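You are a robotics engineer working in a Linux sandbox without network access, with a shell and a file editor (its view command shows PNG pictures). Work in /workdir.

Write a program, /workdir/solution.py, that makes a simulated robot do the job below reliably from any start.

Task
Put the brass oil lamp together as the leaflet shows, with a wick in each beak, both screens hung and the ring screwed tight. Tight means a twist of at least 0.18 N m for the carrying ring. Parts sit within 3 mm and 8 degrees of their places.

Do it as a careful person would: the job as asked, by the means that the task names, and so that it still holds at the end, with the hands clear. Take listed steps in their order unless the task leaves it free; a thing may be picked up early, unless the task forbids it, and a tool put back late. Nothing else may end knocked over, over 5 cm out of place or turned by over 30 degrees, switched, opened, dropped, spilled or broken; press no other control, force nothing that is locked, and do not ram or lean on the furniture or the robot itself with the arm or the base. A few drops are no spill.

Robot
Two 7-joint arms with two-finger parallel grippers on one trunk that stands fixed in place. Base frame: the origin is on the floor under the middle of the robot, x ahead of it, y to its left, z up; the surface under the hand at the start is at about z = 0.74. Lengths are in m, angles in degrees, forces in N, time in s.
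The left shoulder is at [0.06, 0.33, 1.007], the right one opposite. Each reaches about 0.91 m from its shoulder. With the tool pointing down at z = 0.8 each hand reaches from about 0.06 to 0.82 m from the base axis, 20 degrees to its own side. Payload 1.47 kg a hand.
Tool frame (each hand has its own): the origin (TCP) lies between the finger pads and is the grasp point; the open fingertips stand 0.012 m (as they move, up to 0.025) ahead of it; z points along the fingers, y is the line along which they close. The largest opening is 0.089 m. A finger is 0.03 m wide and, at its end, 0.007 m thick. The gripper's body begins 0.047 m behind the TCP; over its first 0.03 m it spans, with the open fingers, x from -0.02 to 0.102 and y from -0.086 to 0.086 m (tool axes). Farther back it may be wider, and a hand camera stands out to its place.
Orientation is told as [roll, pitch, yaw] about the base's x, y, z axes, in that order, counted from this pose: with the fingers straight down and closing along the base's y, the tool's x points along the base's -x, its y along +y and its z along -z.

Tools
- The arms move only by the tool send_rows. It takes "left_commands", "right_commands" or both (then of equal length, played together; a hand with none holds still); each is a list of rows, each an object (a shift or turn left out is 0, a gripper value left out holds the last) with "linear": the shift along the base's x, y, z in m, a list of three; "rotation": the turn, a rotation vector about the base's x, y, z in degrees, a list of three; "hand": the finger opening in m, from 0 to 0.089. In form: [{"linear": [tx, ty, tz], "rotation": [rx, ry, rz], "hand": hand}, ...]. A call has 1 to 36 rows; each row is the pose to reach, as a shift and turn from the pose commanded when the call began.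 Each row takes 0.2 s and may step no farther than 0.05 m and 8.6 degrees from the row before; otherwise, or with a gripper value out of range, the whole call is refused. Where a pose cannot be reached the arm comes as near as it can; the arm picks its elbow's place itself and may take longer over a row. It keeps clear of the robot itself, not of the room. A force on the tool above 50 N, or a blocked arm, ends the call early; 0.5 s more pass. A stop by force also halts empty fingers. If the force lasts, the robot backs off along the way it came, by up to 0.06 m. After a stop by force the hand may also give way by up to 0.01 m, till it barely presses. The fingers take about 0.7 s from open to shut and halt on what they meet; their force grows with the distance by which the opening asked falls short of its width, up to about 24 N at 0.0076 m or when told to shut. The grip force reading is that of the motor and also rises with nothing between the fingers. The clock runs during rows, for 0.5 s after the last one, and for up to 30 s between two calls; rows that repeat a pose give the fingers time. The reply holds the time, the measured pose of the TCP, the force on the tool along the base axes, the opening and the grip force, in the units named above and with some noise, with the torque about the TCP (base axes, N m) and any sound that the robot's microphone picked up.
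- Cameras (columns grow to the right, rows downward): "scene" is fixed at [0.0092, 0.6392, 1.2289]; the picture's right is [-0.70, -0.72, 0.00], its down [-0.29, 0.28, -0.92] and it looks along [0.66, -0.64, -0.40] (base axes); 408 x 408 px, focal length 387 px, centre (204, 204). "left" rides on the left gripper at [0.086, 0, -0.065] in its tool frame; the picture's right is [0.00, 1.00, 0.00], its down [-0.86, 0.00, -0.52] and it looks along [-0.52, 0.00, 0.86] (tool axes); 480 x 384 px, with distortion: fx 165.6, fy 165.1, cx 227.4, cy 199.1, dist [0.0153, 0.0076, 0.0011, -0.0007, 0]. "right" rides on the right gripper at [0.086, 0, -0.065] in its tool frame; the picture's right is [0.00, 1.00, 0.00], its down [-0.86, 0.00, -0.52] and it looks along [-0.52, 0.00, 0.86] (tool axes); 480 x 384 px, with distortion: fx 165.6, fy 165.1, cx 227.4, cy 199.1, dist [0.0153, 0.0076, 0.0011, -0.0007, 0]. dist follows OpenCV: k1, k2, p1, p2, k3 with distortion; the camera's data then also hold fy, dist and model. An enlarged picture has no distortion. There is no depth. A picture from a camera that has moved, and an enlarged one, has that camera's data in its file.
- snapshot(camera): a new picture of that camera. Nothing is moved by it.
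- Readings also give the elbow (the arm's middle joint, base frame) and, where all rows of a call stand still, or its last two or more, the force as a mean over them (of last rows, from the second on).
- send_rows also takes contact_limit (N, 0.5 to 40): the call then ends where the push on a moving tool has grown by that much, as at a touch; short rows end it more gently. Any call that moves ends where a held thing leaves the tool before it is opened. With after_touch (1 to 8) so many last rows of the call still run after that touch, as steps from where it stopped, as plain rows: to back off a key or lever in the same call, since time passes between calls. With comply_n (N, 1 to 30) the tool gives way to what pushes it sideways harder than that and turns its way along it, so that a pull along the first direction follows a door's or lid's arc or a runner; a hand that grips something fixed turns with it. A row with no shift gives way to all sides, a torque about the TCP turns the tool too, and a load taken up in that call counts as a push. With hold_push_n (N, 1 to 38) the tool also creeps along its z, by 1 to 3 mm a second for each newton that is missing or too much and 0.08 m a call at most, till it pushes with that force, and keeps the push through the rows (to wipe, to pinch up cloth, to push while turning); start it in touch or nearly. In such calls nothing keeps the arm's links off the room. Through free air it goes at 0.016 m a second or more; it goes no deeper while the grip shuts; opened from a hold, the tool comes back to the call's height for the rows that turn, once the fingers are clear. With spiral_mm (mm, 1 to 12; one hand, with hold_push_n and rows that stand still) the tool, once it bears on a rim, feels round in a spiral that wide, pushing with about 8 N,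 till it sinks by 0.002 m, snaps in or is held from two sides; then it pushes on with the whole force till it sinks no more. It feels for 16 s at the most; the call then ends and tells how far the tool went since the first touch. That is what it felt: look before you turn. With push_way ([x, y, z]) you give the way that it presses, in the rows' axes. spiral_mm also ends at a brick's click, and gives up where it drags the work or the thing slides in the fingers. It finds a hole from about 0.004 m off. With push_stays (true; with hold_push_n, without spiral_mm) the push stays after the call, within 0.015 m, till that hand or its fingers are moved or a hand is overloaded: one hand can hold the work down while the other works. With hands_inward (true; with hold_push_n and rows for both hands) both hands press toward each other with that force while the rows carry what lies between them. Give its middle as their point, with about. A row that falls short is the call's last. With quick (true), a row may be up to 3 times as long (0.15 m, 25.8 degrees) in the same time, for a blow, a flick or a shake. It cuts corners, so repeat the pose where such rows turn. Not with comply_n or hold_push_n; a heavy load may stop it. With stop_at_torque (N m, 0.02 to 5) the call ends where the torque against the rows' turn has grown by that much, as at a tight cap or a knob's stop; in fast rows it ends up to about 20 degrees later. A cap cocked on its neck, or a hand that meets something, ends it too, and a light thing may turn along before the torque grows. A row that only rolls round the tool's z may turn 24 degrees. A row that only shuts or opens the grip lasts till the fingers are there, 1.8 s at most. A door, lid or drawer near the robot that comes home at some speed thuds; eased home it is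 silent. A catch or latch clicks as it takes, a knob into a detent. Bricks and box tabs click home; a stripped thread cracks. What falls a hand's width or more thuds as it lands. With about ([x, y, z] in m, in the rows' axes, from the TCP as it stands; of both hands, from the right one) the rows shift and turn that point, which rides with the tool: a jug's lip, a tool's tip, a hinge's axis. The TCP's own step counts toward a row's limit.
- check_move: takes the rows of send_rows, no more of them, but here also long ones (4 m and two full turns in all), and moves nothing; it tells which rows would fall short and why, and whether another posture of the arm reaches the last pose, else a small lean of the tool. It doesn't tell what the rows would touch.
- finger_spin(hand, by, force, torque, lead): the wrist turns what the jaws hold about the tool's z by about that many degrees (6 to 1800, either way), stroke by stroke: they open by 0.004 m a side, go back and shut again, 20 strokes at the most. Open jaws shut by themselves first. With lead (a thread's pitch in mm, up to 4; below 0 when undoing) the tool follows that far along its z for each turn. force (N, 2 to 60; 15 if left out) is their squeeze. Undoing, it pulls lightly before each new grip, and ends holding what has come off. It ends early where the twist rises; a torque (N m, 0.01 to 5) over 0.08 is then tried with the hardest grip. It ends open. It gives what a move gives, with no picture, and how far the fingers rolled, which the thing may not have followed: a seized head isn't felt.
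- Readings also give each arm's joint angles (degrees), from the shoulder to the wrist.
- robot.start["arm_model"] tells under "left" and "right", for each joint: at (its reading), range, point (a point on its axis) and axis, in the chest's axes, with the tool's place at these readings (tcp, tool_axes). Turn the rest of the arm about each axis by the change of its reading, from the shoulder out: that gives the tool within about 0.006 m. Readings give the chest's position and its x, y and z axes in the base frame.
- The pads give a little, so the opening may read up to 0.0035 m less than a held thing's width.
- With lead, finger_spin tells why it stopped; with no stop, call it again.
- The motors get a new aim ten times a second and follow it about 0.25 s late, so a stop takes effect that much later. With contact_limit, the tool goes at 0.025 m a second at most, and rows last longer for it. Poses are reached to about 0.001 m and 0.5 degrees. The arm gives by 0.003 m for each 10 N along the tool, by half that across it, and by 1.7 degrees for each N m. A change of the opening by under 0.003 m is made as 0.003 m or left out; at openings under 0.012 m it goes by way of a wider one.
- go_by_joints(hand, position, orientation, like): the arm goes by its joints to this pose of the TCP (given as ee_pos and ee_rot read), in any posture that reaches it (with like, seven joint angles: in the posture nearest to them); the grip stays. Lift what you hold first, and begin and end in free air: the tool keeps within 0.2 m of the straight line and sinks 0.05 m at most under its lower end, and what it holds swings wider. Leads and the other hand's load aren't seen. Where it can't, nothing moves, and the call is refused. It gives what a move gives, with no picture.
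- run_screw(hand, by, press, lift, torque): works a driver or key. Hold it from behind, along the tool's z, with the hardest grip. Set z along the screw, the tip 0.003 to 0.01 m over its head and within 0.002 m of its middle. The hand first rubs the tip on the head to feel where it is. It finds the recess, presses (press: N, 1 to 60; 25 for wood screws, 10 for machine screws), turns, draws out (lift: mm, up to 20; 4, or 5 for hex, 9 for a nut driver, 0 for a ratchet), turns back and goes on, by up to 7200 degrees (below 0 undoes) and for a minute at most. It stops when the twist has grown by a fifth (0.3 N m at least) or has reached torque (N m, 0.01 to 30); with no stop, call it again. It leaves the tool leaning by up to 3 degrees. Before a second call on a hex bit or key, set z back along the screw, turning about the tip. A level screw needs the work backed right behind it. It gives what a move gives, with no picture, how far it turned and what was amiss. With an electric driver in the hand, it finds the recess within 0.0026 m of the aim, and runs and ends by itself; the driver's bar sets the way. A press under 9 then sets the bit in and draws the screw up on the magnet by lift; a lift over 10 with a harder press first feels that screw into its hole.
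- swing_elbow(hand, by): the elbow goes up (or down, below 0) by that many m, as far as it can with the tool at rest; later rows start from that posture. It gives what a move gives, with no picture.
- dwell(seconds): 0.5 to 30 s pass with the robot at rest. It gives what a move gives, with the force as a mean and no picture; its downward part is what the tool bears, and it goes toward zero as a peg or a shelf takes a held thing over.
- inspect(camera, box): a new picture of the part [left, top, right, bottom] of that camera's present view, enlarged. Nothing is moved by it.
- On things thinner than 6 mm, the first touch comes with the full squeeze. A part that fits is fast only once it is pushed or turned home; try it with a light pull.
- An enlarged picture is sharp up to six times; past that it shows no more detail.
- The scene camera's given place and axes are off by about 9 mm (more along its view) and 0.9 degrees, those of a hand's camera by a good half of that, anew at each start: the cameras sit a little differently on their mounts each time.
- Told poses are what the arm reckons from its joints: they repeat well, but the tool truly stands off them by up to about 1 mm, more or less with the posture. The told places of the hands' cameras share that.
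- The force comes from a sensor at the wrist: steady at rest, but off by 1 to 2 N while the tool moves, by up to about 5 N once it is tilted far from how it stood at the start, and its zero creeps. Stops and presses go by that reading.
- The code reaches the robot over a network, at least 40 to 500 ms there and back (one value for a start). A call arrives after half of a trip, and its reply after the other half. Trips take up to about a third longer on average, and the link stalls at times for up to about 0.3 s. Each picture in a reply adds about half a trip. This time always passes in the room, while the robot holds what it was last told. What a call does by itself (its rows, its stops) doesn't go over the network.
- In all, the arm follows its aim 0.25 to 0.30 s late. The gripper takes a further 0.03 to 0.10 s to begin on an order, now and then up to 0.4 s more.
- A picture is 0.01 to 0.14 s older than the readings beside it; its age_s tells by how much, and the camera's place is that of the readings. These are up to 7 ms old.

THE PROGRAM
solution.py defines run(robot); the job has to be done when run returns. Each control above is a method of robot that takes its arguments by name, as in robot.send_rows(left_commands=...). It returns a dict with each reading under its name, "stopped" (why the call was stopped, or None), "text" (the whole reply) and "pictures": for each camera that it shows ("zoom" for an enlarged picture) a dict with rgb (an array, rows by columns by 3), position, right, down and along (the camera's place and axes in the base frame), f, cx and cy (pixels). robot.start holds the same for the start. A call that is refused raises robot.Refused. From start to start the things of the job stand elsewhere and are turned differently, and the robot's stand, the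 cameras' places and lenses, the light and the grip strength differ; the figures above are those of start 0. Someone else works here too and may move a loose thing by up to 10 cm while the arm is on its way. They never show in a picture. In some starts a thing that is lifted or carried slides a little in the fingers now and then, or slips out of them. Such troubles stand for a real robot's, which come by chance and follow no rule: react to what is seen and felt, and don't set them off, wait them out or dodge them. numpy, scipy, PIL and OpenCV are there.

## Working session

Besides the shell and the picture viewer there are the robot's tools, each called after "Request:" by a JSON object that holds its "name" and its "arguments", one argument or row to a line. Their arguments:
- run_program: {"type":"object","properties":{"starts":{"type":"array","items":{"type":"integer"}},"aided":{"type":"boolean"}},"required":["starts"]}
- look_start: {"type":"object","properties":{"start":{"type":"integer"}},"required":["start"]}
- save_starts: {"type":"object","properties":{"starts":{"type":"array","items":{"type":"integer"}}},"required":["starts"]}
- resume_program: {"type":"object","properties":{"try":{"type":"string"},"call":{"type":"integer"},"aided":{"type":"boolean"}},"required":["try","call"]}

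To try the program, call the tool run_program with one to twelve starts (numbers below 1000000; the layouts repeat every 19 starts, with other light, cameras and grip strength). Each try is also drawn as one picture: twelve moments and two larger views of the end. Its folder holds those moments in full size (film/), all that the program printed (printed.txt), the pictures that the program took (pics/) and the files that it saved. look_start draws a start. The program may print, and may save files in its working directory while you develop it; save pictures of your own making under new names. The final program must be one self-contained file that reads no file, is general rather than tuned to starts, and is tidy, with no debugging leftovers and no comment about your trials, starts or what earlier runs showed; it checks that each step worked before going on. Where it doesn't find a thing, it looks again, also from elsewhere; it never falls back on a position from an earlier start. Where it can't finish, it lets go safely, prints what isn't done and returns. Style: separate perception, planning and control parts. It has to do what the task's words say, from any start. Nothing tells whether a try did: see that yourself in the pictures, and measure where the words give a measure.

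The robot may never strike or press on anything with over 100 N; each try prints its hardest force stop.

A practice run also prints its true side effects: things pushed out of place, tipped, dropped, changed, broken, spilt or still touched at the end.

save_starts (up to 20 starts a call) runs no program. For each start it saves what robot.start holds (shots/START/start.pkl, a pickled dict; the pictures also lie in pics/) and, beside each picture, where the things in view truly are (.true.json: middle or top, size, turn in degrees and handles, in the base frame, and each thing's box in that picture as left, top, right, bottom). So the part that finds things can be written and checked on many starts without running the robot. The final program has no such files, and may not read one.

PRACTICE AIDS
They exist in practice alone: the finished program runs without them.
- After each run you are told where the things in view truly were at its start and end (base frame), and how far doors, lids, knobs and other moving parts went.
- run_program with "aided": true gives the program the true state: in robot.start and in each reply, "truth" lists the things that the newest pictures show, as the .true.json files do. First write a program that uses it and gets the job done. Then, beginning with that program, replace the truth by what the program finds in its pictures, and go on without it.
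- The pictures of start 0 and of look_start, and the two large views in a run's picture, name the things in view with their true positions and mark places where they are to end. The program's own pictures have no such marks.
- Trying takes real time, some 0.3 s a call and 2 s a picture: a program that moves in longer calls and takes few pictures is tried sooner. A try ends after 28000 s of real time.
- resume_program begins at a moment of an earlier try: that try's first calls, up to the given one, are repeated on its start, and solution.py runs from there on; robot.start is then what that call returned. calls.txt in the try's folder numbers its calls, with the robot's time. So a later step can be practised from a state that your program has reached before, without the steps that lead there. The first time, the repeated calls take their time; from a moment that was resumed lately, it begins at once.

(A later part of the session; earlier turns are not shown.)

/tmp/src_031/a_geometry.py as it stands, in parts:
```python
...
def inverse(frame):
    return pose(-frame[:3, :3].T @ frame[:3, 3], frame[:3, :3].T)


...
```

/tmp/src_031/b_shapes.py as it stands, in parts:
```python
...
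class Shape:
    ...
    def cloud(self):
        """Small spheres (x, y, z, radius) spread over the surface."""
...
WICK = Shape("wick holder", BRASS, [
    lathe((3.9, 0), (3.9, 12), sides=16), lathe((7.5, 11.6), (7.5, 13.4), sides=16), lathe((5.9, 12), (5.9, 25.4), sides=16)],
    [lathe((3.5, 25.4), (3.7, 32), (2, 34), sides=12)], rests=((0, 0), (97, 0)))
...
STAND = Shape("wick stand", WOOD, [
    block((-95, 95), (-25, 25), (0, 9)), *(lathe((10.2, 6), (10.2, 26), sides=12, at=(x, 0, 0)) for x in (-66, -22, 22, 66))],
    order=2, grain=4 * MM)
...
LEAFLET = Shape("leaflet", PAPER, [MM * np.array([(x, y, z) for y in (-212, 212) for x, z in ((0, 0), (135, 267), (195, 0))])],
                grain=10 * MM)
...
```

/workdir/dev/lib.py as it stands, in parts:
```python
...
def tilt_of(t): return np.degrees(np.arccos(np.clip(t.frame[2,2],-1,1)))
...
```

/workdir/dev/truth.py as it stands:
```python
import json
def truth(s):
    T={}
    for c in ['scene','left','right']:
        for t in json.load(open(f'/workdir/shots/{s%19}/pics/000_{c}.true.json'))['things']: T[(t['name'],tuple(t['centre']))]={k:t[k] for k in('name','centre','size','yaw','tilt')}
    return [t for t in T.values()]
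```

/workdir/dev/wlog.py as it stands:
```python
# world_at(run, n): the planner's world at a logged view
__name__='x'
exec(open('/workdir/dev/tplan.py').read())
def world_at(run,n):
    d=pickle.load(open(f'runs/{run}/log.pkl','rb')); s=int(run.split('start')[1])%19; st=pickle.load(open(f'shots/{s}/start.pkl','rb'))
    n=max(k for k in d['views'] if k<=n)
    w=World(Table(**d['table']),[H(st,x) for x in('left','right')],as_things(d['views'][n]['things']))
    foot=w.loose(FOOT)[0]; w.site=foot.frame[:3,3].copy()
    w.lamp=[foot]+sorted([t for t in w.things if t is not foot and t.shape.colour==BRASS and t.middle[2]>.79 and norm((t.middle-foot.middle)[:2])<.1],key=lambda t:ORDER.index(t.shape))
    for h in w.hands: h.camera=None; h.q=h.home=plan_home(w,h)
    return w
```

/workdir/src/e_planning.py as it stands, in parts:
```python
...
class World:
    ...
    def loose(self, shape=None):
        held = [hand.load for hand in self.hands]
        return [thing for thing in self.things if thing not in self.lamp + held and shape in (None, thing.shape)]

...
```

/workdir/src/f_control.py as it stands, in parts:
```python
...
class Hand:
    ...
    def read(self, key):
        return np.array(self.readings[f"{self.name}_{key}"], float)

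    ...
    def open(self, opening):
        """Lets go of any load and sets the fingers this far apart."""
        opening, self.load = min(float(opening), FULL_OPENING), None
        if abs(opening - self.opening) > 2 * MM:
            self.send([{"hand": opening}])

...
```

```bash
cd /workdir; sed -n 260,540p src/g_job*; cat dev/wrap.py
```

```text
    A part that has slid in the fingers arrives early; it counts as seated once it is also held from the sides.
    """
    stop = release_height(hand.load.shape, seat)
    leeway = stop + (5 * MM if hand.load.shape is RING else 2.5 * MM)
    marks = ((max(seat.depth - 19 * MM, stop + 3 * MM), 1.3 * MM), (stop + 3 * MM, 5 * MM), (stop or -9 * MM, MM))
    for spiral in (2.5 * MM, 4.5 * MM, None):
        start = hand.tool
        height = start[2, 3] - goal[2, 3]
        met = hand.feel([(raised(start, mark - height), stride) for mark, stride in marks if mark < height], 4.5)
        if hand.tool[2, 3] - goal[2, 3] < leeway:
            return met or seat.host.shape is FOOT
        if spiral:
            caught = hand.wriggle(spiral)
            if hand.tool[2, 3] - goal[2, 3] < -9 * MM:
                return False
            if hand.tool[2, 3] - goal[2, 3] < (9 * MM if caught else leeway):
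                return True
    return False


def insert(world, hand, seat):
    """Puts a held part into its seat and keeps hold of it. Returns the tool's pose for that."""
    for _ in range(3):
        goal = align(world, hand, seat)
        if lower(hand, goal, seat):
            return goal
        hand.move(raised(hand.tool, goal[2, 3] + seat.entry - hand.tool[2, 3]), stride=5 * MM)
    raise Mishap(f"the {hand.load.shape.name} does not go into its seat")


def tighten(hand):
    """Turns the snug ring on in small steps, from a fresh grip. Returns whether the twist has risen enough."""
    ring, grip = hand.load, hand.grip
    hand.open(grip.width + 0.012)
    rest = hand.torque
    hand.grasp(ring, grip)
    torques = [0.0]
    while len(torques) < 18 and np.mean(torques[-2:]) < AIMED_TORQUE:
        hand.roll(7, 7)
        torques.append(hand.torque - rest)
    return np.mean(torques[-2:]) > TIGHT + 0.03


def screw_down(hand, goal):
    """Turns the ring, which the hand holds on the rod's thread, in half turns. Returns whether it has got tight."""
    ring, grip = hand.load, hand.grip

    def turned():
        return (heading((inverse(goal) @ hand.tool)[:2, 0]) / DEG + 30) % 360 - 30

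    for _ in range(16):
        rest = hand.torque
        stopped = hand.roll(180 - turned(), 8, hold_push_n=3, stop_at_torque=0.12)
        if (stopped or hand.torque - rest > 0.1) and tighten(hand):
            return True
        if turned() > 170:
            hand.open(RING_CLEARANCE)
            hand.roll(-180, 20)
            hand.move(goal @ about_z(turned()))
            hand.grasp(ring, grip)
    return False


def line_up(world, hand):
    """Swings the screen arm into line with the beaks by the screen that the hand holds in its socket."""
    font, arm = world.mounted(FONT)[0], world.mounted(ARM)[0]
    angle = wrap(heading(font.frame[:2, 0]) - heading(arm.frame[:2, 0]), np.pi / 2)
    motion = twist(np.r_[0, 0, 0, 0, 0, angle], arm.frame[:3, 3])
    eased = raised(hand.tool, 4 * MM)
    hand.move(eased, motion @ eased, stride=2 * MM)
    for part in [arm] + world.mounted(SCREEN):
        part.frame = motion @ part.frame


def leave(world, place, part, frame):
    """Lets go of a part that should now sit on the lamp in this pose, and draws back."""
    hand = place.hand
    hand.open(place.opening)
    part.frame, part.certain = frame, False
    world.mount(part)
    beneath = abs(hand.tool[2, 1]) > 0.15  # a finger that lies under the part has to come out before it goes up
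    clear = hand.tool @ pose(-0.03 * beneath * Z)
    hand.move(clear, raised(clear, max(place.way[0, 2, 3] - hand.tool[2, 3], 0.01)))


def put_on(world, place):
    """Mounts a held part on the lamp, draws back and looks whether it sits there."""
    hand, seat, part = place.hand, place.target, place.hand.load
    travel(world, hand, np.r_[place.posture[:6], -160 * DEG * hand.chain.roll_sense] if part.shape is RING else place.posture)
    try:
        goal = insert(world, hand, seat)
    except Slip:
        leave(world, place, part, seat.frame)
        raise
    frame = goal @ inverse(hand.grip.tool)
    try:
        if part.shape is RING:
            world.tight = screw_down(hand, goal)
            frame = pose(frame[:3, 3], part.frame[:3, :3])
        if part.shape is SCREEN:
            line_up(world, hand)
    finally:
        leave(world, place, part, frame)
    check_lamp(world, look_twice(world, hand, [part] + [seat.host] * (seat.host.shape is not FOOT)), [part])


def put_down(world, place):
    """Sets a held part on the table."""
    hand, part, goal = place.hand, place.hand.load, place.way[-1]
    travel(world, hand, place.posture)
    hand.feel([(raised(goal, 6 * MM), 5 * MM), (raised(goal, -3 * MM), MM)], 3)
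    hand.open(place.opening)
    standing = settle(part).frame[2, 2] > 0.99 and over_table(part) < MM
    hand.move(place.way[0])
    part.certain = confirm(part, [look(world, hand, [part])], world.things) if standing else examine(world, part)
    if not part.certain:
        raise Mishap(f"the {part.shape.name} has not stayed where it was put")


def transfer(world, reach, seat):
    """Takes a part from the table to a seat, by way of the other hand if need be."""
    hand, shape = reach.hand, reach.target.shape
    world.attempts[hand, reach.grip] += 1
    hand.move(pick(world, reach), stride=0.01)
    place = plan_place(hand, world.space(hand, work=world.lamp), shape, seat, hand.grip)
    if (place is None or place.cost > PASSING) and pass_over(world, hand, seat):
        hand = world.other(hand)
        place = plan_place(hand, world.space(hand, work=world.lamp), shape, seat, hand.grip)
    if place is None:
        raise Mishap(f"the {shape.name} is not held in a way to seat it")
    (put_on if seat.host else put_down)(world, place)
    world.attempts.clear()


def nudge(world, reach):
    """Pushes a part along the table with shut fingers, and looks for it anew."""
    hand, way = reach.hand, reach.way
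    world.attempts[tuple(unit((way[3] - way[2])[:3, 3]).round(1))] += 1
    park(world, world.other(hand))
    approach(world, reach)
    if hand.feel([(way[1], 5 * MM), (way[2], 2 * MM)], 4):
        hand.move(way[0])
        raise Mishap(f"the hand met something beside the {reach.target.shape.name}")
    reach.target.certain = False
    hand.feel([(way[-2], 3 * MM)], 8)
    hand.move(pose((way[-1] - way[-2])[:3, 3]) @ hand.tool)
    take_stock(world)


def unload(world, hand):
    """Sets a held part down on a free spot, as it lay before or as it lies best."""
    part = hand.load
    seats = spare_seats(world, part, [*natural_rests(part.shape), part.rest])
    for gap in (0, 6 * MM, 15 * MM):
        spots = [replace(seat, local=raised(seat.local, gap)) for seat in seats]
        if place := cheapest(plan_place(hand, world.space(hand), part.shape, spot, hand.grip) for spot in spots):
            return put_down(world, place)
    raise Mishap(f"there is no room for the {part.shape.name}")


# ======================================================================================
# The job: its steps
# ======================================================================================

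ORDER = (BALUSTER, DISH, BEAD, FONT, WICK, COVER, ARM, SCREEN, RING)


def next_shape(world):
    return next((shape for shape in ORDER if len(world.mounted(shape)) < STOCK[shape]), None)


def shift_foot(world):
    """Slides the foot along the table to the site; it is too heavy to hang safely by its smooth rod."""
    foot, reach = world.lamp[0], plan_shift(world)
    if reach is None:
        raise Mishap("no hand can move the foot")
    hand = reach.hand
    pick(world, replace(reach, way=reach.way[:2]))
    hand.feel([(pose((world.site - foot.frame[:3, 3]) * (1, 1, 0) + MM * Z) @ hand.tool, 4 * MM)], 14)
    hand.open(reach.opening)
    foot.frame = pose((*foot.frame[:2, 3], world.table.top))
    hand.move(pose((reach.way[0] - reach.way[1])[:3, 3]) @ hand.tool)
    if not confirm(foot, [look(world, hand, [foot])], world.things) or norm(world.site - foot.frame[:3, 3]) > 0.01:
        raise Mishap("the foot has not got to the site")


def make_room(world):
    """Brings the foot to a site that both hands reach well, and clears that first."""
    world.site, blocking = choose_site(world)
    for hand in world.hands:
        hand.home = plan_home(world, hand)
    for part in blocking:
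        plan = plan_aside(world, part)
        if plan is None:
            raise Mishap(f"no hand can move the {part.shape.name} aside")
        transfer(world, *plan)
    if norm(world.site - world.lamp[0].frame[:3, 3]) > 2 * MM:
        shift_foot(world)


def mount_next(world):
    """Puts the next part on the lamp, or moves something that keeps the hands from it."""
    shape = next_shape(world)
    parts, seats = world.loose(shape), free_seats(world, shape)
    if not parts:
        raise Mishap(f"no {shape.name} is to be seen")
    if plan := plan_fetch(world, parts, seats) or plan_clearing(world, parts, seats):
        transfer(world, *plan)
    elif reach := cheapest(plan_nudge(world, part) for part in parts):
        nudge(world, reach)
    else:
        raise Mishap(f"no hand can get the {shape.name} to its seat")


def last_look(world):
    """Looks the whole lamp over for the parts that nothing holds in their seats."""
    check_lamp(world, view_lamp(world), world.mounted(WICK) + world.mounted(SCREEN))


def recover(world):
    for hand in world.hands:
        if hand.load:
            part = hand.load
            park(world, world.other(hand))
            unload(world, hand)
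            part.certain = False
    take_stock(world)


def assemble(world):
    first_look(world)
    if not world.lamp:
        raise Mishap("the foot is not to be seen")
    ready, troubled, mishaps = False, False, 0
    for _ in range(40):
        try:
            if troubled:
                recover(world)
            troubled = False
            if not ready:
                make_room(world)
                ready = True
            if next_shape(world) is None:
                return last_look(world)
            mount_next(world)
        except Mishap as mishap:
            print(f"Trying again: {mishap}.")
            troubled, mishaps = True, mishaps + 1
            if mishaps > 8:
                raise


def run(robot):
    readings = dict(robot.start)
    hands = [Hand(robot, name, readings) for name in ("left", "right")]
    world = World(Table(0.2, 0.9, min(-0.55, hands[1].read("elbow")[1] - 0.12), 0.7), hands)
    try:
        assemble(world)
    except Mishap as mishap:
        print(f"Giving up: {mishap}.")
    for hand in hands:
        try:
            if hand.load:
                unload(world, hand)
            park(world, hand)
        except Mishap as mishap:
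            print(f"The {hand.name} hand could not be cleared: {mishap}.")
    undone = [f"{shape.name} not mounted" for shape in missing(world.lamp) if shape in ORDER] + ["ring not tight"] * (not world.tight)
    print("Not done: " + ", ".join(undone) + "." if undone else "The lamp is put together.")


# ---------------- development logging (not part of the final program) ----------------
import pickle as _pickle, time as _time, traceback as _traceback
np.set_printoptions(precision=1, suppress=True, linewidth=250)
_LOG, _TXT, _N, _TRUTH = [], open("log.txt", "w"), [0], {}
def _say(*a):
    print(*a, file=_TXT, flush=True)
_call = Hand.call
def _logged_call(self, control, **k):
    _N[0] += 1
    before = self.tool
    try:
        return _call(self, control, **k)
    finally:
        r, name = self.readings, "zoom" if "camera" in k else "joints" if "like" in k else "rows" if any("commands" in x for x in k) else "other"
        if name == "zoom": extra = k["box"]
        elif name == "joints": extra = f"dq {np.degrees(self.q) - k['like']}" if abs(np.degrees(self.q) - k["like"]).max() > 4 else ""
        else: extra = " ".join(f"{a}={len(b) if 'commands' in a else b}" for a, b in k.items()).replace(self.name + "_commands", "n")
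        if name != "zoom":
            extra = f"{extra} P{self.tool[:3, 3] * 1000} F{self.read('ft_force')} T{self.read('wrist_torque') * 100} g{self.opening * 1000:.1f}"
        _say(f"  {_N[0]} t{r['time']:.0f} {self.name[0]} {name} {extra} {'STOP ' + str(r['stopped'])[:250] if r['stopped'] else ''}")
        t = r.get("text", "")
        for line in t.split("\n"):
            if ("sound" in line.lower() or "short" in line.lower() or "heard" in line.lower()) and name != "zoom": _say("     >>", line[:200])
Hand.call = _logged_call
def _view(v): return dict(rgb=cv2.imencode(".png", v.rgb)[1], told=v.told, f=v.f, centre=v.centre, size=v.size, blinds=v.blinds, camera=dict(vars(v.camera)))
def _things(ts): return [(t.shape.name, t.frame.copy()) for t in ts]
_view_through = view_through
def view_through(world, hand, windows):
    v = _view_through(world, hand, windows); v.truth = hand.readings.get("truth"); v.n = _N[0]; _W[:] = [world]
    _VIEWS[_N[0]] = dict(_view(v), truth=v.truth, hand=hand.name, tool=hand.tool, things=_things(world.things), gap=hand.opening)
    return v
_W, _VIEWS, _KNOWN = [], {}, []
def _delta(a, b, axes=np.eye(3), at=(0, 0, 0)): return f"d{(carry(b, at) - carry(a, at)) @ axes * 1000} r{np.degrees(turn_between(a, b)) @ axes}"
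_confirm = confirm
def confirm(part, views, scene):
    before, rec = part.frame, dict(kind="confirm", views=[v.n for v in views], scene=_things(scene), shape=part.shape.name, part=scene.index(part) if part in scene else None)
    ok = _confirm(part, views, scene)
    if len(views) < 3 or not ok: _say(f"CONFIRM {part.shape.name} {ok} {_delta(before, part.frame, at=part.shape.middle)}")
    _LOG.append(dict(rec, ok=ok, after=part.frame)); return ok
_locate_load = locate_load
_LAST = {}
def locate_load(load, tool, views, scene):
    held = _locate_load(load, tool, views, scene)
    _LAST.update(load=load, frame=load.frame, tool=tool)
    if held.frame is not load.frame: _say(f"SLID {load.shape.name} {_delta(load.frame, held.frame, tool[:3, :3], load.shape.middle)} sup {held.support:.2f}/{held.seen}")
    return held
_locate_lamp = locate_lamp
def locate_lamp(lamp, views, scene, held=()):
    before = [t.frame for t in lamp]
    ok = _locate_lamp(lamp, views, scene, held)
    msg = [f"{h.shape.name.split()[-1]} {_delta(_LAST['frame'], h.frame, _LAST['tool'][:3, :3], h.shape.middle)} s{h.support:.2f}/{h.seen}" for h in held]
    msg += [f"| {t.shape.name.split()[-1]} " + (f"{(t.frame - b)[:2, 3] * 1000}" if t.shape is FOOT else f"{np.degrees(turn_between(b, t.frame))[2]:.1f}") for t, b in zip(lamp, before) if t.shape in (FOOT, FONT, ARM)]
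    _say(f"LOCATE#{len(_LOG)}" if held else f"LAMP#{len(_LOG)}", *msg, "" if ok else "NO LAMP")
    sc = list(scene) + list(held)
    _LOG.append(dict(kind="locate", views=[v.n for v in views], after=_things(sc), lamp=[sc.index(t) for t in lamp], part=len(sc) - 1 if held else sc.index(lamp[-1]),
                     held=held[0].frame if held else lamp[-1].frame, corr=[v.frame for v in views], before=before)); return ok
_seen_in_seat = seen_in_seat
def seen_in_seat(part, views, scene):
    ok = _seen_in_seat(part, views, scene)
    t = Thing(part.shape, part.frame, IN_SEAT); fit([t], views, [x for x in scene if x is not part], (3, 2.5, 2, 1.5, 1))
    _say(f"SEATED {part.shape.name} {ok} {_delta(part.frame, t.frame, at=part.shape.middle)} s{t.support:.2f}/{t.seen}"); return ok
_find_rest = find_rest
def find_rest(shape, views, scene, table):
    f = _find_rest(shape, views, scene, table)
    tr = [t for t in (views[-1].truth or []) if f and "centre" in t and t["name"][-4:] == shape.name[-4:] and norm(np.array(t["centre"]) - f.middle) < .03] if views else []
    _say(f"REST#{len(_LOG)} {shape.name} n{len(views)}", f and f"{f.middle * 1000} t{np.degrees(np.arccos(np.clip(f.frame[2, 2], -1, 1))):.0f} m{merit(f, views):.2f}", [(t["centre"], t["tilt"]) for t in tr])
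    _say("   rivals", [(fallen, round(merit(t, views), 2), round(np.degrees(np.arccos(np.clip(t.frame[2, 2], -1, 1))))) for fallen in (False, True) for t in find_shape(shape, 1, views, scene, table, fallen)])
    _LOG.append(dict(kind="rest", views=[v.n for v in views], scene=_things(scene), shape=shape.name, after=f and f.frame)); return f
def _announce(name):
    f = globals()[name]
    def g(*a, **k):
        t0 = _time.process_time()
        def tell(x):
            if isinstance(x, Reach): return f"<{x.hand.name} grip {[i for s in GRIPS for i, g in enumerate(GRIPS[s]) if g is x.grip]} cost {x.cost:.1f} at {x.way[-1][:3, 3] * 1000} z{x.way[-1][:3, 2]}>"
            return x.name if isinstance(x, (Shape, Hand)) else x.shape.name if isinstance(x, Thing) else ""
        _say(name.upper(), *filter(None, map(tell, a)), getattr(next_shape(a[0]), "name", "") if name == "mount_next" else "")
        try:
            result = f(*a, **k)
            if name in ("take_stock", "first_look"): _say("STOCK missing", [x.name for x in missing(a[0].things)], *[f"{t.shape.name.split()[-1]}{t.middle * 1000}t{np.degrees(np.arccos(np.clip(t.frame[2, 2], -1, 1))):.0f}" for t in a[0].loose() if name == "take_stock" and t.seen and t.shape.colour == BRASS and t not in _KNOWN]); _KNOWN[:] = a[0].things
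            return result
        except Mishap as e:
            _say("MISHAP in", name, e); raise
    globals()[name] = g
for _name in "first_look take_stock make_room mount_next pick pass_over put_on screw_down put_down unload plan_clearing nudge last_look shift_foot".split():
    if _name in globals(): _announce(_name)
_run = run
def run(robot):
    t0 = _time.process_time()
    try:
        _run(robot)
    except Exception:
        _say(_traceback.format_exc()); print(_traceback.format_exc()[-900:])
    finally:
        w = _W[0] if _W else None
        _say("END cpu", round(_time.process_time() - t0), "calls", _N[0])
        _pickle.dump(dict(log=_LOG, views=_VIEWS, things=w and _things(w.things), table=w and vars(w.table)), open("log.pkl", "wb"))
```

```bash
cd /workdir; cat src/a_geo* src/b_sha*; cat dev/lib.py
```

```text
"""Puts the brass oil lamp together in the order of its leaflet.

Lengths are in metres and angles in radians unless a name says otherwise; poses are 4x4 matrices.
"""
import itertools
from collections import Counter
from contextlib import suppress
from dataclasses import dataclass, field, replace
from functools import cache, cached_property

import cv2
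import numpy as np
from scipy.linalg import block_diag
from scipy.optimize import linear_sum_assignment
from scipy.sparse.csgraph import shortest_path
from scipy.spatial import ConvexHull, cKDTree
from scipy.spatial.transform import Rotation

# ======================================================================================
# Geometry
# ======================================================================================

MM = 0.001
DEG = np.pi / 180
X, Y, Z = np.eye(3)


def pose(position=(0, 0, 0), turn=None):
    """A pose from a position and a rotation matrix."""
    result = np.eye(4)
    result[:3, 3] = position
    if turn is not None:
        result[:3, :3] = turn
    return result


def spin(axis, angle):
    """A turn about an axis through the origin."""
    return pose(turn=Rotation.from_rotvec(np.asarray(axis, float) * angle).as_matrix())


def twist(step, about=(0, 0, 0)):
    """The motion that turns by the vector step[3:] about a point and then shifts by step[:3]."""
    return pose(np.add(about, step[:3])) @ spin(step[3:], 1) @ pose(np.negative(about))


def inverse(frame):
    return pose(-frame[:3, :3].T @ frame[:3, 3], frame[:3, :3].T)


def carry(frame, points):
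    """Points of a frame, expressed in the frame's parent."""
    return np.asarray(points) @ frame[:3, :3].T + frame[:3, 3]


def turn_between(a, b):
    """The rotation vector that takes the axes of pose a to those of pose b (also for stacks)."""
    return Rotation.from_matrix(b[..., :3, :3] @ np.swapaxes(a[..., :3, :3], -1, -2)).as_rotvec()


def blend(a, b, share):
    """The pose that lies a share of the straight way from a to b."""
    return twist(share * np.r_[b[:3, 3] - a[:3, 3], turn_between(a, b)], a[:3, 3]) @ a


def straight_way(a, b, stride, angle):
    """Poses from a (left out) to b, no farther apart than the stride and the angle."""
    count = max(norm(b[:3, 3] - a[:3, 3]) / stride, norm(turn_between(a, b)) / angle, 1)
    count = int(np.ceil(count - 1e-6))
    return [blend(a, b, (i + 1) / count) for i in range(count)]


def norm(vectors):
    return np.linalg.norm(vectors, axis=-1)


def unit(vectors):
    return vectors / np.maximum(np.linalg.norm(vectors, axis=-1, keepdims=True), 1e-12)


def wrap(angle, period=2 * np.pi):
    return (angle + period / 2) % period - period / 2


def heading(vector):
    return np.arctan2(vector[1], vector[0])


def raised(frame, height):
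    return pose(height * Z) @ frame


def merged(sets):
    """One set of boxes (poses and half sizes) from several."""
    return tuple(np.concatenate(column) for column in zip(*sets))


TOOL_DOWN = spin(Y, np.pi)


def tool_pose(position, degrees):
    """The tool's pose from the robot's readings."""
    return pose(position, Rotation.from_euler("xyz", degrees, degrees=True).as_matrix()) @ TOOL_DOWN


def tool_angles(frame):
    return Rotation.from_matrix((frame @ TOOL_DOWN)[:3, :3]).as_euler("xyz", degrees=True)


# ======================================================================================
# The things on the table, as unions of convex pieces (sizes in mm)
# ======================================================================================

BRASS, WOOD, PAPER, BOARD = "brass", "wood", "paper", "board"
CORNERS = np.array(list(itertools.product((-1, 1), repeat=3)))


def circle(radius, sides):
    angles = np.arange(sides) * 2 * np.pi / sides
    return radius * np.c_[np.cos(angles), np.sin(angles)]


def lathe(*profile, sides=24, at=(0, 0, 0)):
    """A convex turned piece, from the (radius, height) points of its profile."""
    return MM * (np.vstack([np.c_[circle(r, sides), np.full(sides, z)] for r, z in profile]) + at)


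def block(xs, ys, zs):
    return MM * np.array(list(itertools.product(xs, ys, zs)), float)


def around(pieces, count):
    """The pieces, repeated evenly about the z axis."""
    return [carry(spin(Z, 2 * np.pi * i / count), piece) for i in range(count) for piece in pieces]


def hoop(height, section, sides=18):
    """An upright ring of straight pieces, from the (radius, y) points of its section."""
    ends = [[(r * c, y, height + r * s) for r, y in section] for c, s in circle(1, sides)]
    return [MM * np.array(ends[i - 1] + ends[i]) for i in range(sides)]


class Shape:
    """Convex pieces of one colour, and pieces of other colours that only hide them or stand in the way.

    `order` is how often it repeats about its z axis (0 if it is round). `rests` are the ways in which it
    is usually found: its tilts and its turns about its own axis, in degrees.
    """

    def __init__(self, name, colour, pieces, others=(), order=0, rests=((0, 0),), grain=2.5 * MM):
        self.name, self.colour, self.order, self.rests, self.grain = name, colour, order, rests, grain
        self.pieces, self.others = list(pieces), list(others)
        self.vertices = np.vstack(self.pieces + self.others)
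        self.ends = np.cumsum([0] + [len(piece) for piece in self.pieces + self.others])
        self.middle = (self.vertices.min(axis=0) + self.vertices.max(axis=0)) / 2
        self.radius = norm(self.vertices - self.middle).max()
        self.height = self.vertices[:, 2].max()

    @cached_property
    def core(self):
        """Points well inside the coloured pieces."""
        random, count = np.random.default_rng(0), max(60 // len(self.pieces), 2)
        return np.vstack([0.75 * (piece[random.integers(len(piece), size=count)] - piece.mean(axis=0)) + piece.mean(axis=0)
                          for piece in self.pieces])

    @cached_property
    def cloud(self):
        """Small spheres (x, y, z, radius) spread over the surface."""
        points = []
        for piece in self.pieces + self.others:
            for a, b, c in piece[ConvexHull(piece, qhull_options="QJ").simplices]:
                count = int(max(norm(a - b), norm(b - c), norm(c - a)) / self.grain * 1.3) + 1
                i, j = np.triu_indices(count + 1)
                points.append(a + np.outer(i, b - c) / count + np.outer(j, c - a) / count)
        points = np.vstack(points)
        keep = np.unique(np.round(points / self.grain), axis=0, return_index=True)[1]
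        return np.c_[points[keep], np.full(len(keep), self.grain / 4)]

    @cached_property
    def boxes(self):
        """The pieces' bounding boxes: their poses and half sizes."""
        spans = np.array([(piece.min(axis=0), piece.max(axis=0)) for piece in self.pieces])
        return np.array([pose(span.mean(axis=0)) for span in spans]), (spans[:, 1] - spans[:, 0]) / 2


def joined(name, members):
    """One shape from (shape, pose) pairs."""
    return Shape(name, BRASS, [carry(at, piece) for shape, at in members for piece in shape.pieces],
                 [carry(at, piece) for shape, at in members for piece in shape.others], int(any(shape.order for shape, _ in members)))


FOOT = Shape("foot", BRASS, [
    lathe((61.7, 0), (61.7, 5), (32, 14), sides=48), lathe((32, 14), (20.4, 22), sides=32), lathe((20.4, 22), (12, 30)),
    lathe((12, 30), (10.4, 35)), lathe((10.4, 35), (13.6, 40)),
    *(lathe((3.4, z), (3.4, z + 31), sides=16) for z in range(40, 195, 31)),
    lathe((2.7, 195), (2.7, 207.4), (1.7, 209), sides=16)])
BALUSTER = Shape("baluster", BRASS, [
    lathe((12.6, 0), (10.4, 3)), lathe((10.4, 3), (15.2, 8), (16.7, 12), (14, 18), (8.4, 27)),
    lathe((8.4, 27), (9.1, 32)), lathe((9.1, 32), (12, 38))])
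DISH = Shape("drip dish", BRASS, [
    *around([lathe((0, 0), (0, 4), (20, 0), (40, 3), (59.8, 9.2), sides=48)[np.arange(240) % 48 < 7]], 8),
    lathe((9, 4), (9, 18)), lathe((9, 18), (11, 20))])
BEAD = Shape("bead", BRASS, [lathe((9.9, 0), (12, 4), (13.2, 8), (13.2, 12), (12, 16), (9.9, 20))])
FONT = Shape("oil font", BRASS, [
    lathe((13.8, 0), (13.8, 6)), lathe((13, 4), (21.6, 10), (25.5, 16), (27, 22), (27, 30), sides=32),
    *around([np.vstack([block([22], (-7.2, 7.2), (10.5, 27)), block([44], (-4.4, 4.4), (16, 27))]),
             lathe((7.8, 14), (7.8, 30), at=(50, 0, 0))], 4)], order=4)
WICK = Shape("wick holder", BRASS, [
    lathe((3.9, 0), (3.9, 12), sides=16), lathe((7.5, 11.6), (7.5, 13.4), sides=16), lathe((5.9, 12), (5.9, 25.4), sides=16)],
    [lathe((3.5, 25.4), (3.7, 32), (2, 34), sides=12)], rests=((0, 0), (97, 0)))
COVER = Shape("cover", BRASS, [
    lathe((27, 0), (27, 3), (21.3, 7), (14.8, 11), (8, 14), sides=32), lathe((8.9, 13), (8.9, 24)), lathe((8.9, 24), (10.6, 26))])
ARM = Shape("screen arm", BRASS, [
    lathe((10.4, 0), (10.4, 22)),
    *around([block((9, 70), (-2.8, 2.8), (3.4, 10.3)), block((68.7, 79.3), (-7.3, 7.3), (0, 14))], 2)], order=2)
PLATE = Shape("screen", BRASS, [MM * np.array([(x, 25.2 * y, 34 * z) for z, y in circle(1, 10) for x in (-1.9, 0)])],
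              order=2, rests=[(tilt, turn) for tilt in (45, 67, 90) for turn in range(-75, 91, 25)])
SCREEN = Shape("screen", BRASS, [
    MM * np.array([(x, side * y, z) for x in (-1.9, 0) for side in (1, -1)
                   for y, z in ((0, 34), (12.2, 30), (24.1, 13.8), (24.1, -10.5), (14.1, -28.1), (0, -34))]),
    block((-18.7, -1.9), (-4.4, 4.4), (12.3, 15.6)), block((-16.3, -11.7), (-4.2, 4.2), (-1, 12.3))], order=1)
RING = Shape("carrying ring", BRASS, [
    lathe((11.7, 0), (11.7, 4.7), (5.2, 18)), *hoop(36.3, [(20.4, 0), (18.6, 3), (15.3, 3), (13.5, 0), (15.3, -3), (18.6, -3)])],
    order=2, rests=((100, 90), (0, 0)))
STAND = Shape("wick stand", WOOD, [
    block((-95, 95), (-25, 25), (0, 9)), *(lathe((10.2, 6), (10.2, 26), sides=12, at=(x, 0, 0)) for x in (-66, -22, 22, 66))],
    order=2, grain=4 * MM)
REST = Shape("screen rest", WOOD, [
    block((-70, 70), (-35, 35), (0, 10)), *(block((x - 7, x + 7), (-9, 9), (6, 64)) for x in (-26, 46))], order=1, grain=3 * MM)
LEAFLET = Shape("leaflet", PAPER, [MM * np.array([(x, y, z) for y in (-212, 212) for x, z in ((0, 0), (135, 267), (195, 0))])],
                grain=10 * MM)
UNSEEN = Shape("room of things not yet seen", None, [block((0, 600), (-800, 700), (195, 215))], grain=20 * MM)
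WICK_SOCKET, SCREEN_SOCKET = pose((50 * MM, 0, 18.4 * MM)), pose((88 * MM, 0, 1.7 * MM))
STOCK = {STAND: 1, REST: 1, FOOT: 1, DISH: 1, FONT: 1, COVER: 1, ARM: 1, SCREEN: 2, BALUSTER: 1, RING: 1, BEAD: 1, WICK: 4}
import pickle,re,time,sys,glob,os
os.chdir('/workdir')
for f in sorted(glob.glob('src/*.py')): exec(compile(open(f).read(),f,'exec'))
np.set_printoptions(precision=2,suppress=True,linewidth=200)
exec(open('dev/truth.py').read())
def survey(s):
    L=pickle.load(open(f'runs/01{3+(s>9)}_start{s}/log.pkl','rb')); cams={e['hand']:Camera.of(e['pic'],e['tool']) for e in L[:2]}
    B=hand_boxes(.089); bl=lambda e:(e['tool']@B[0][:-2],B[1][:-2]+MM)
    W=[View([e['pic']],cams[e['hand']],bl(e)) for e in L[:2]]
    for v in W: learn_table_colour(v)
    return W,[View([a['pic'],b['pic']],cams[a['hand']],bl(a)) for a,b in zip(L[2::2],L[3::2])],cams
def overlay(v,things,scene=None,reach=3,flip=True,scale=1):
    im=cv2.resize(v.rgb,None,fx=scale,fy=scale,interpolation=cv2.INTER_CUBIC)
    for t in things:
        e=trace(t,v,*surroundings(t,v,scene or things),spacing=3)
        if e is None: continue
        seek(e,v,t.shape.colour,reach)
        for p,o,w in zip(e.pixels,e.offsets,e.weights):
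            q=np.round((p+.5)*scale-.5).astype(int); im[q[1]:q[1]+scale,q[0]:q[0]+scale]=(0,255,0) if w>.5 and abs(o)<1.5 else (255,0,255)
    return im[::-1,::-1] if flip else im
def wire(v,th,K=1,im=None):
    im=cv2.resize(v.rgb,None,fx=K,fy=K,interpolation=cv2.INTER_CUBIC) if im is None else im
    for t in th:
        if not v.may_show(t): continue
        px,hs=v.hulls(t.shape,t.frame); px=(px+.5)*K-.5
        for h in hs.values(): cv2.polylines(im,[np.round(np.clip(px[h],-1e4,1e4)*8).astype(np.int32)],True,(0,255,255),1,cv2.LINE_AA,3)
    return im
def sheet(ims,cols,out='v/a.png'):
    ims=list(ims); h=max(i.shape[0] for i in ims); w=max(i.shape[1] for i in ims)
    ims=[np.pad(i,((0,h-i.shape[0]),(0,w-i.shape[1]),(0,0))) for i in ims]; ims+=[ims[0]*0]*(-len(ims)%cols)
    cv2.imwrite(out,np.vstack([np.hstack(ims[i:i+cols]) for i in range(0,len(ims),cols)])[...,::-1])
def crop(v,P,half,size=240,th=()):
    px,d=v.project(np.array(P)); r=half*v.f/d; k=size/2/r
    import copy; u=copy.copy(v); u.f=v.f*k; u.centre=(v.centre-px)*k+size/2; u.size=np.array([size,size])
    u.rgb=cv2.warpAffine(v.rgb,np.array([[k,0,size/2-k*px[0]],[0,k,size/2-k*px[1]]]),(size,size),flags=cv2.INTER_CUBIC)
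    return wire(u,th)[::-1,::-1]
KIND={'lamp foot':FOOT,'lamp baluster':BALUSTER,'drip dish':DISH,'brass bead':BEAD,'oil font':FONT,'wick holder':WICK,'domed cover':COVER,'screen arm':ARM,'wick stand':STAND,'screen rest':REST,'carrying ring':RING,'lamp screen':SCREEN}
def tilt_of(t): return np.degrees(np.arccos(np.clip(t.frame[2,2],-1,1)))
NAMED={s.name:s for s in (*STOCK,LEAFLET)}
def saved(s):
    W,V,cams=survey(s); d=pickle.load(open(f'dev/scene{s}.pkl','rb'))
    for h,c in cams.items(): c.correction=d['corr'][h]
    return V,[Thing(NAMED[n],f) for n,f in d['things']],Table(**d['table'])
NAMED[UNSEEN.name]=UNSEEN
def load_run(name):
    import copy
    d=pickle.load(open(f'runs/{name}/log.pkl','rb')); cams={}
    def view(n,shared=False):
        e=d['views'][n]; v=View.__new__(View); v.rgb=cv2.imdecode(e['rgb'],1); v.told,v.f,v.centre,v.size,v.blinds=(e[k] for k in('told','f','centre','size','blinds'))
        c=Camera(**copy.deepcopy(e['camera'])); last=[x for x in d['views'].values() if x['hand']==e['hand']][-1]['camera']
        if c.table_colour is None: c.table_colour=last['table_colour']
        v.camera=cams.setdefault(e['hand'],Camera(**copy.deepcopy(last))) if shared else c; v.hand=e['hand']; v.truth=e['truth']; v.n=n; v.tool=e['tool']; return v
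    return d,view,cams
def as_things(l): return [Thing(NAMED[n],f.copy()) for n,f in l]
```

```bash
cd /workdir; cat src/d_kin*
```

```text
# ======================================================================================
# Planning: the arms' kinematics and the robot's shape
# ======================================================================================

AMPLE = 0.03  # gaps are counted up to this width
FULL_OPENING = 0.089


class Chain:
    """Kinematics of one arm. Joint angles come in stacks, one posture a row."""

    def __init__(self, model, chest):
        self.zero = np.radians(model["at"])
        self.low, self.high = np.radians(model["range"]).T
        self.points = carry(chest, model["point"])
        self.axes = unit(np.array(model["axis"], float) @ chest[:3, :3].T)
        tool_axes = Rotation.from_matrix(np.array(model["tool_axes"]).T).as_matrix()
        self.tool = chest @ pose(model["tcp"], tool_axes)
        self.skews = np.cross(np.eye(3), self.axes[:, None])
        self.shoulder = self.points[0]
        self.sense, self.roll_sense = np.sign(self.axes[0, 2]), np.sign(self.axes[6] @ self.tool[:3, 2])

    def forward(self, q):
        """The tool's poses, and the points and directions of the joints' axes."""
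        change = (np.atleast_2d(q) - self.zero)[..., None, None]
        turns = np.eye(3) + np.sin(change) * self.skews + (1 - np.cos(change)) * (self.skews @ self.skews)
        count = len(turns)
        points, axes = np.empty((2, count, 7, 3))
        turn, place, previous = np.tile(np.eye(3), (count, 1, 1)), self.points[0], self.points[0]
        for i in range(7):
            place = place + turn @ (self.points[i] - previous)
            points[:, i], axes[:, i], previous = place, turn @ self.axes[i], self.points[i]
            turn = turn @ turns[:, i]
        tools = np.tile(np.eye(4), (count, 1, 1))
        tools[:, :3, :3] = turn @ self.tool[:3, :3]
        tools[:, :3, 3] = place + turn @ (self.tool[:3, 3] - previous)
        return tools, points, axes

    def track(self, q, goals, rounds=3):
        """Least joint motion towards the goals, as the robot follows rows. Also tells which arrived."""
        q = np.array(np.atleast_2d(q), float)
        for done in range(rounds + 1):
            tools, points, axes = self.forward(q)
            error = np.hstack([goals[:, :3, 3] - tools[:, :3, 3], 0.3 * turn_between(tools, goals)])
            if done == rounds or norm(error).max() < 0.1 * MM:
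                break
            rates = np.concatenate([np.cross(axes, tools[:, None, :3, 3] - points), 0.3 * axes], axis=2)
            gram = np.swapaxes(rates, 1, 2) @ rates + 2e-5 * np.eye(6)
            step = (rates @ np.linalg.solve(gram, error[..., None]))[..., 0]
            q += step * np.minimum(1, 0.45 / np.maximum(abs(step).max(axis=1, keepdims=True), 1e-9))
        return q, norm(error) < 0.5 * MM

    def postures(self, goals):
        """Elbow-up postures that reach the goals, with the index of the goal that each reaches."""
        goals = np.asarray(goals)
        swivels = np.radians([(0, 10), (40, 30), (-40, 30), (40, -30), (-40, -30), (75, 45), (-75, 45)])
        index = np.repeat(np.arange(len(goals)), len(swivels))
        goals, (swivel, lean) = goals[index], np.tile(swivels, (len(goals), 1)).T
        wrist = goals[:, :3, 3] - 0.25 * goals[:, :3, 2] - self.shoulder
        q = np.tile(np.radians([0, 0, 0, 100, 0, 70, 0]), (len(goals), 1))
        q[:, 0] = self.sense * np.arctan2(wrist[:, 1], wrist[:, 0]) + swivel
        q[:, 1], q[:, 2] = lean, -swivel
        for _ in range(2):
            tools, _, axes = self.forward(q)
            q[:, 6] += np.sum(turn_between(tools, goals) * axes[:, 6], axis=1)
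        q, arrived = self.track(q, goals, rounds=16)
        q[:, 6] = wrap(q[:, 6])
        keep = arrived & (self.slack(q) > 0)
        return q[keep], index[keep]

    def slack(self, q):
        """How far postures are from the joints' ends, a stretched elbow and a straight or folded wrist."""
        low = np.maximum(self.low + 5 * DEG, np.radians([-180, -100, -180, 36, -135, 6, -180]))
        high = np.minimum(self.high - 5 * DEG, np.radians([180, 100, 180, 169, 135, 168, 180]))
        return np.minimum(q - low, high - q).min(axis=-1)

    def spheres(self, q):
        """Spheres (x, y, z, radius) that cover the arm from its shoulder to its flange."""
        tools, points, axes = self.forward(q)
        shoulder, upper, elbow, wrist, hub = (points[:, i] for i in (0, 2, 3, 4, 6))
        forearm = wrist - 0.17 * axes[:, 4] * np.sign(np.sum(axes[:, 4] * (wrist - elbow), axis=1))[:, None]
        flange = tools[:, :3, 3] - 0.17 * tools[:, :3, 2]
        spheres = []
        for a, b, radii in ((shoulder, upper, (0.105, 0.095, 0.07, 0.07)), (elbow, forearm, (0.092, 0.088, 0.07)),
                            (forearm, wrist, (0.055, 0.055, 0.06, 0.068)), (wrist, hub, (0.068, 0.052, 0.052)),
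                            (hub, flange, (0.052, 0.047, 0.047))):
            for i, radius in enumerate(radii):
                spheres.append(np.c_[a + (b - a) * i / (len(radii) - 1), np.full(len(a), radius)])
        return tools, np.stack(spheres, axis=1)

    def column(self):
        return np.array([[*(self.shoulder - drop * Z), 0.07] for drop in (0.08, 0.14, 0.2, 0.26)])


def fingertip(opening):
    """How far the fingertips stand ahead of the tool's origin."""
    return np.sqrt(0.055 ** 2 - (opening / 2 - 0.009) ** 2) - 0.0302


def hand_boxes(opening):
    """The gripper as boxes in the tool's frame: their poses and half sizes. The pads come first."""
    half, tip = opening / 2 / MM, fingertip(opening) / MM
    finger = [(16, half, half + 7, tip - 41, tip), (9, half + 7, half + 14, tip - 45, tip - 6),
              (14, half + 2, half + 24, tip - 62, tip - 41), (8, half + 18, half + 47, tip - 98, tip - 54),
              (14, 13 + max(half - 11, 0) / 2, half + 14, -50, tip - 50)]
    spans = [((-x, x), sorted((side * y0, side * y1)), (z0, z1)) for x, y0, y1, z0, z1 in finger for side in (1, -1)]
    spans += [((-23, 23), (-51, 51), (-62, -47)), ((-28, 28), (-51, 51), (-90, -62)),
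              ((-36, 36), (-50, 50), (-150, -90)), ((-56, -28), (-17, 17), (-116, -79))]
    spans = np.array(spans) * MM
    poses = [pose(middle) for middle in spans.mean(axis=2)]
    poses += [pose((0.088, 0, -0.079)) @ spin(Y, -31 * DEG), pose((0.056, 0, -0.103)) @ spin(Y, -33 * DEG)]
    halves = np.vstack([np.diff(spans)[..., 0] / 2, (0.015, 0.015, 0.015), (0.028, 0.007, 0.005)])
    return np.array(poses), halves


HAND_SPHERES = np.array([(0, 0, -0.115, 0.065), (0, 0.04, -0.06, 0.05), (0, -0.04, -0.06, 0.05), (0, 0.035, -0.005, 0.035),
                         (0, -0.035, -0.005, 0.035), (0.088, 0, -0.079, 0.028), (0.055, 0, -0.1, 0.025)])


def hand_spheres(tools):
    centres = np.einsum("nij,kj->nki", tools[:, :3, :3], HAND_SPHERES[:, :3]) + tools[:, None, :3, 3]
    return np.concatenate([centres, np.tile(HAND_SPHERES[:, 3:], (len(tools), 1, 1))], axis=2)


@cache
def hand_shape(opening_mm):
    return Shape("hand", None, box_corners(hand_boxes(opening_mm * MM)).reshape(-1, 8, 3), grain=4 * MM)


def box_corners(boxes):
    poses, halves = boxes
    return ((CORNERS * halves[:, None]) @ np.swapaxes(poses[:, :3, :3], 1, 2) + poses[:, None, :3, 3]).reshape(-1, 3)


def box_gap(tools, boxes, cloud):
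    """The gap between boxes that ride on the tool and a cloud of small spheres, for each tool pose."""
    poses, halves = boxes
    corners = box_corners(boxes)
    low, high = np.float32([corners.min(axis=0) - AMPLE, corners.max(axis=0) + AMPLE])[..., None]
    turns = np.float32(np.concatenate(poses[:, :3, :3], axis=1).T)
    shifts, halves = np.float32([np.einsum("bi,bij->bj", poses[:, :3, 3], poses[:, :3, :3]), halves])[..., None]
    middles, span = tools[:, :3, 3], norm(corners).max() + AMPLE
    gaps = np.full(len(tools), AMPLE)
    if len(tools) == 0 or len(cloud) == 0:
        return gaps
    cloud = cloud[np.all((cloud[:, :3] > middles.min(axis=0) - span) & (cloud[:, :3] < middles.max(axis=0) + span), axis=1)]
    points = cloud[:, :3].T.astype(np.float32)
    for i, tool in enumerate(tools.astype(np.float32)):
        local = tool[:3, :3].T @ (points - tool[:3, 3:])
        inside = np.flatnonzero(np.all((local > low) & (local < high), axis=0))
        if len(inside):
            beyond = np.maximum(abs((turns @ local[:, inside]).reshape(len(poses), 3, -1) - shifts) - halves, 0)
            gaps[i] = min(AMPLE, (np.sqrt((beyond ** 2).sum(axis=1).min(axis=0)) - cloud[inside, 3]).min())
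    return gaps


class Space:
    """The room as one arm meets it: the table, the walls, the other arm's links and two clouds of things.

    `work` is what the hand is meant to come close to; gaps to it count threefold.
    """

    def __init__(self, chain, table, other_arm, things, work):
        self.chain, self.table, self.other_arm, self.things, self.work = chain, table, other_arm, things, work
        self.tree = cKDTree(np.vstack([things, work])[::11, :3])

    def wall_gap(self, points):
        return np.minimum(points[..., 1] - self.table.right, self.table.back - points[..., 0]) - 0.012

    def floor_gap(self, tools, boxes):
        """How high the boxes stay over the table, for each tool pose."""
        return (tools[:, 2, :3] @ box_corners(boxes).T).min(axis=1) + tools[:, 2, 3] - self.table.top

    def hand_gap(self, tools, boxes):
        """The gap between the boxes and the things and walls, for each tool pose."""
        walls = self.wall_gap(box_corners(boxes) @ np.swapaxes(tools[:, :3, :3], 1, 2) + tools[:, None, :3, 3])
        return np.min([walls.min(axis=1), box_gap(tools, boxes, self.things), 3 * box_gap(tools, boxes, self.work)], axis=0)

    def arm_gap(self, q):
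        """The gap between the arm's links and everything else, the robot included, for each posture."""
        tools, links = self.chain.spheres(q)
        hand = hand_spheres(tools)
        own = np.concatenate([links[:, :4], np.tile(self.chain.column(), (len(links), 1, 1))], axis=1)
        room = np.minimum(self.wall_gap(links), links[..., 2] - self.table.top) - links[..., 3]
        things = self.tree.query(links[:, 2:, :3], eps=0.03, distance_upper_bound=0.14)[0] - links[:, 2:, 3] - 0.008
        gaps = [room.min(axis=1), things.min(axis=1),
                sphere_gap(hand, self.other_arm) - 0.02, sphere_gap(links, self.other_arm) - 0.02,
                sphere_gap(links, self.other_arm[:3]) - 0.07,  # the robot keeps wide of the other shoulder
                sphere_gap(np.concatenate([hand, links[:, 10:]], axis=1), own) + 0.02,
                sphere_gap(hand[:, 5:], links[:, 5:10]) + 0.01]
        return np.minimum(np.min(gaps, axis=0), AMPLE)


def sphere_gap(a, b):
    """The least gap between two sets of spheres, for each set of the stack a."""
    return (norm(a[:, :, None, :3] - b[..., None, :, :3]) - a[..., 3:] - b[..., None, :, 3]).min(axis=(1, 2))


def joint_way(a, b, stride=2.5 * DEG):
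    """Postures along the straight way in joint space; the outer joints move the hand less."""
    count = int(np.max(abs(b - a) * (1, 1, 0.8, 0.8, 0.5, 0.5, 0.3)) / stride) + 2
    return np.linspace(a, b, count)


def effort(a, b):
    return norm((b - a) * (1, 1, 0.8, 0.8, 0.5, 0.5, 0.35))


def plan_travel(space, start, goal, boxes):
    """Postures that lead from start to goal by straight joint moves through free space, or None."""
    chain = space.chain
    ends = np.array([start, goal])
    tools = chain.forward(ends)[0]

    def clearance(frames):
        return np.minimum(space.hand_gap(frames, boxes), space.floor_gap(frames, boxes))

    hand_ends, arm_ends = clearance(tools), space.arm_gap(ends)

    def free(a, b):
        way = joint_way(a, b)
        way_tools = chain.forward(way)[0]
        apart = norm(way_tools[:, None, :3, 3] - tools[:, :3, 3])
        need = np.minimum((hand_ends - 0.002 + 0.25 * apart).min(axis=1), 0.025)
        return (np.all(space.arm_gap(way) > min(arm_ends.min() - 0.004, 0.005))
                and np.all(clearance(way_tools) > need))

    if free(start, goal):
        return [goal]
    seeds = np.array([start, goal, (2 * start + goal) / 3, (start + 2 * goal) / 3])
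    seed_tools = chain.forward(seeds)[0]
    nodes, random = [start, goal], np.random.default_rng(0)
    for height in (0.12, 0.2, 0.28, 0.36):
        for pull in (0, 0.12):
            lifted = seed_tools.copy()
            lifted[:, 2, 3] = np.maximum(lifted[:, 2, 3], space.table.top + height)
            lifted[:, :3, 3] -= pull * unit((lifted[:, :3, 3] - chain.shoulder) * (1, 1, 0))
            nodes.extend(chain.track(seeds, lifted, rounds=8)[0])
    upright = np.radians([0, -10, 0, 100, 0, 85, 0]) + seeds * (1, 0, 1, 0, 0, 0, 1)
    nodes.extend(upright)
    nodes.extend(upright[random.integers(4, size=40)] + random.normal(size=(40, 7)) * 0.35)
    nodes = np.array(nodes)
    usable = (chain.slack(nodes) > -3 * DEG) & (space.arm_gap(nodes) > 0.005)
    stops = chain.forward(nodes)[0]
    usable &= (clearance(stops) > 0.02) & (stops[:, 0, 3] > 0.18) & (stops[:, 2, 3] < chain.shoulder[2] + 0.3)
    nodes = np.vstack([ends, nodes[2:][usable[2:]]])
    costs, proven = effort(nodes[:, None], nodes) + 0.25, set()
    for _ in range(150):
        route = cheapest_route(costs)
        if route is None:
            return None
        for leg in zip(route, route[1:]):
            if leg not in proven and not free(*nodes[list(leg)]):
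                costs[leg] = costs[leg[::-1]] = np.inf
                break
            proven.add(leg)
        else:
            return list(nodes[route[1:]])
    return None


def cheapest_route(costs):
    """The cheapest sequence of nodes from node 0 to node 1, or None."""
    before = shortest_path(costs, indices=0, return_predecessors=True)[1]
    route = [1]
    while route[0] > 0:
        route.insert(0, int(before[route[0]]))
    return route if route[0] == 0 else None
```

```bash
cd /workdir; export OMP_NUM_THREADS=1 OPENBLAS_NUM_THREADS=1; grep -n "MISHAP\|STOCK" runs/031_start74/log.txt | head; cat > /tmp/t1.py <<'E'
exec(open('/workdir/dev/wlog.py').read())
w=world_at('031_start74',10**6)
st=[t for t in w.things if t.shape is STAND][0]
for t in w.things: print(t.shape.name, t.middle*1000, round(tilt_of(t)), t in w.lamp)
for p in w.loose(WICK):
    print('in stand', (inverse(st.frame)@p.frame)[:3,2:].T*[[1],[1000]])
import matplotlib; matplotlib.use('Agg'); import matplotlib.pyplot as plt
plt.figure(figsize=(9,9))
for t in w.things:
    if t.shape is not LEAFLET: plt.scatter(t.cloud[:,0],t.cloud[:,1],c=t.cloud[:,2],s=2,vmin=.74,vmax=.82)
plt.axis('equal'); plt.savefig('v/a.png',dpi=80)
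E
python3 /tmp/t1.py
```

```text
38:STOCK missing []
309:MISHAP in mount_next no hand can get the wick holder to its seat
310:TAKE_STOCK 
340:STOCK missing []
343:MISHAP in mount_next no hand can get the wick holder to its seat
344:TAKE_STOCK 
373:STOCK missing []
376:MISHAP in mount_next no hand can get the wick holder to its seat
377:TAKE_STOCK 
406:STOCK missing []
wick stand [ 416.63 -365.    753.01] 0 False
screen rest [ 636.12 -350.7   772.  ] 0 False
foot [478.02  12.15 844.51] 0 True
drip dish [478.02  12.15 828.01] 0 True
oil font [478.02  11.76 873.01] 0 True
cover [579.03 211.87 752.99] 0 False
screen arm [ 665.33 -598.52  750.97] 0 False
screen [ 721.34 -416.75  758.42] 134 False
screen [ 623.76 -489.47  746.79] 67 False
baluster [478.02  12.16 799.01] 0 True
carrying ring [ 517.47 -274.4   747.48] 100 False
bead [478.02  12.15 848.01] 0 True
wick holder [516.46  43.74 893.42] 0 True
wick holder [446.05  50.2  893.41] 0 True
wick holder [439.59 -20.21 893.41] 0 True
wick holder [ 435.56 -349.65  758.28] 95 False
leaflet [ 919.5  -430.61  873.5 ] 0 False
in stand [[  0.91  -0.4   -0.09]
 [ -3.   -14.07  19.8 ]]Traceback (most recent call last):
  File "/tmp/t1.py", line 7, in <module>
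    import matplotlib; matplotlib.use('Agg'); import matplotlib.pyplot as plt
    ^^^^^^^^^^^^^^^^^
ModuleNotFoundError: No module named 'matplotlib'
```

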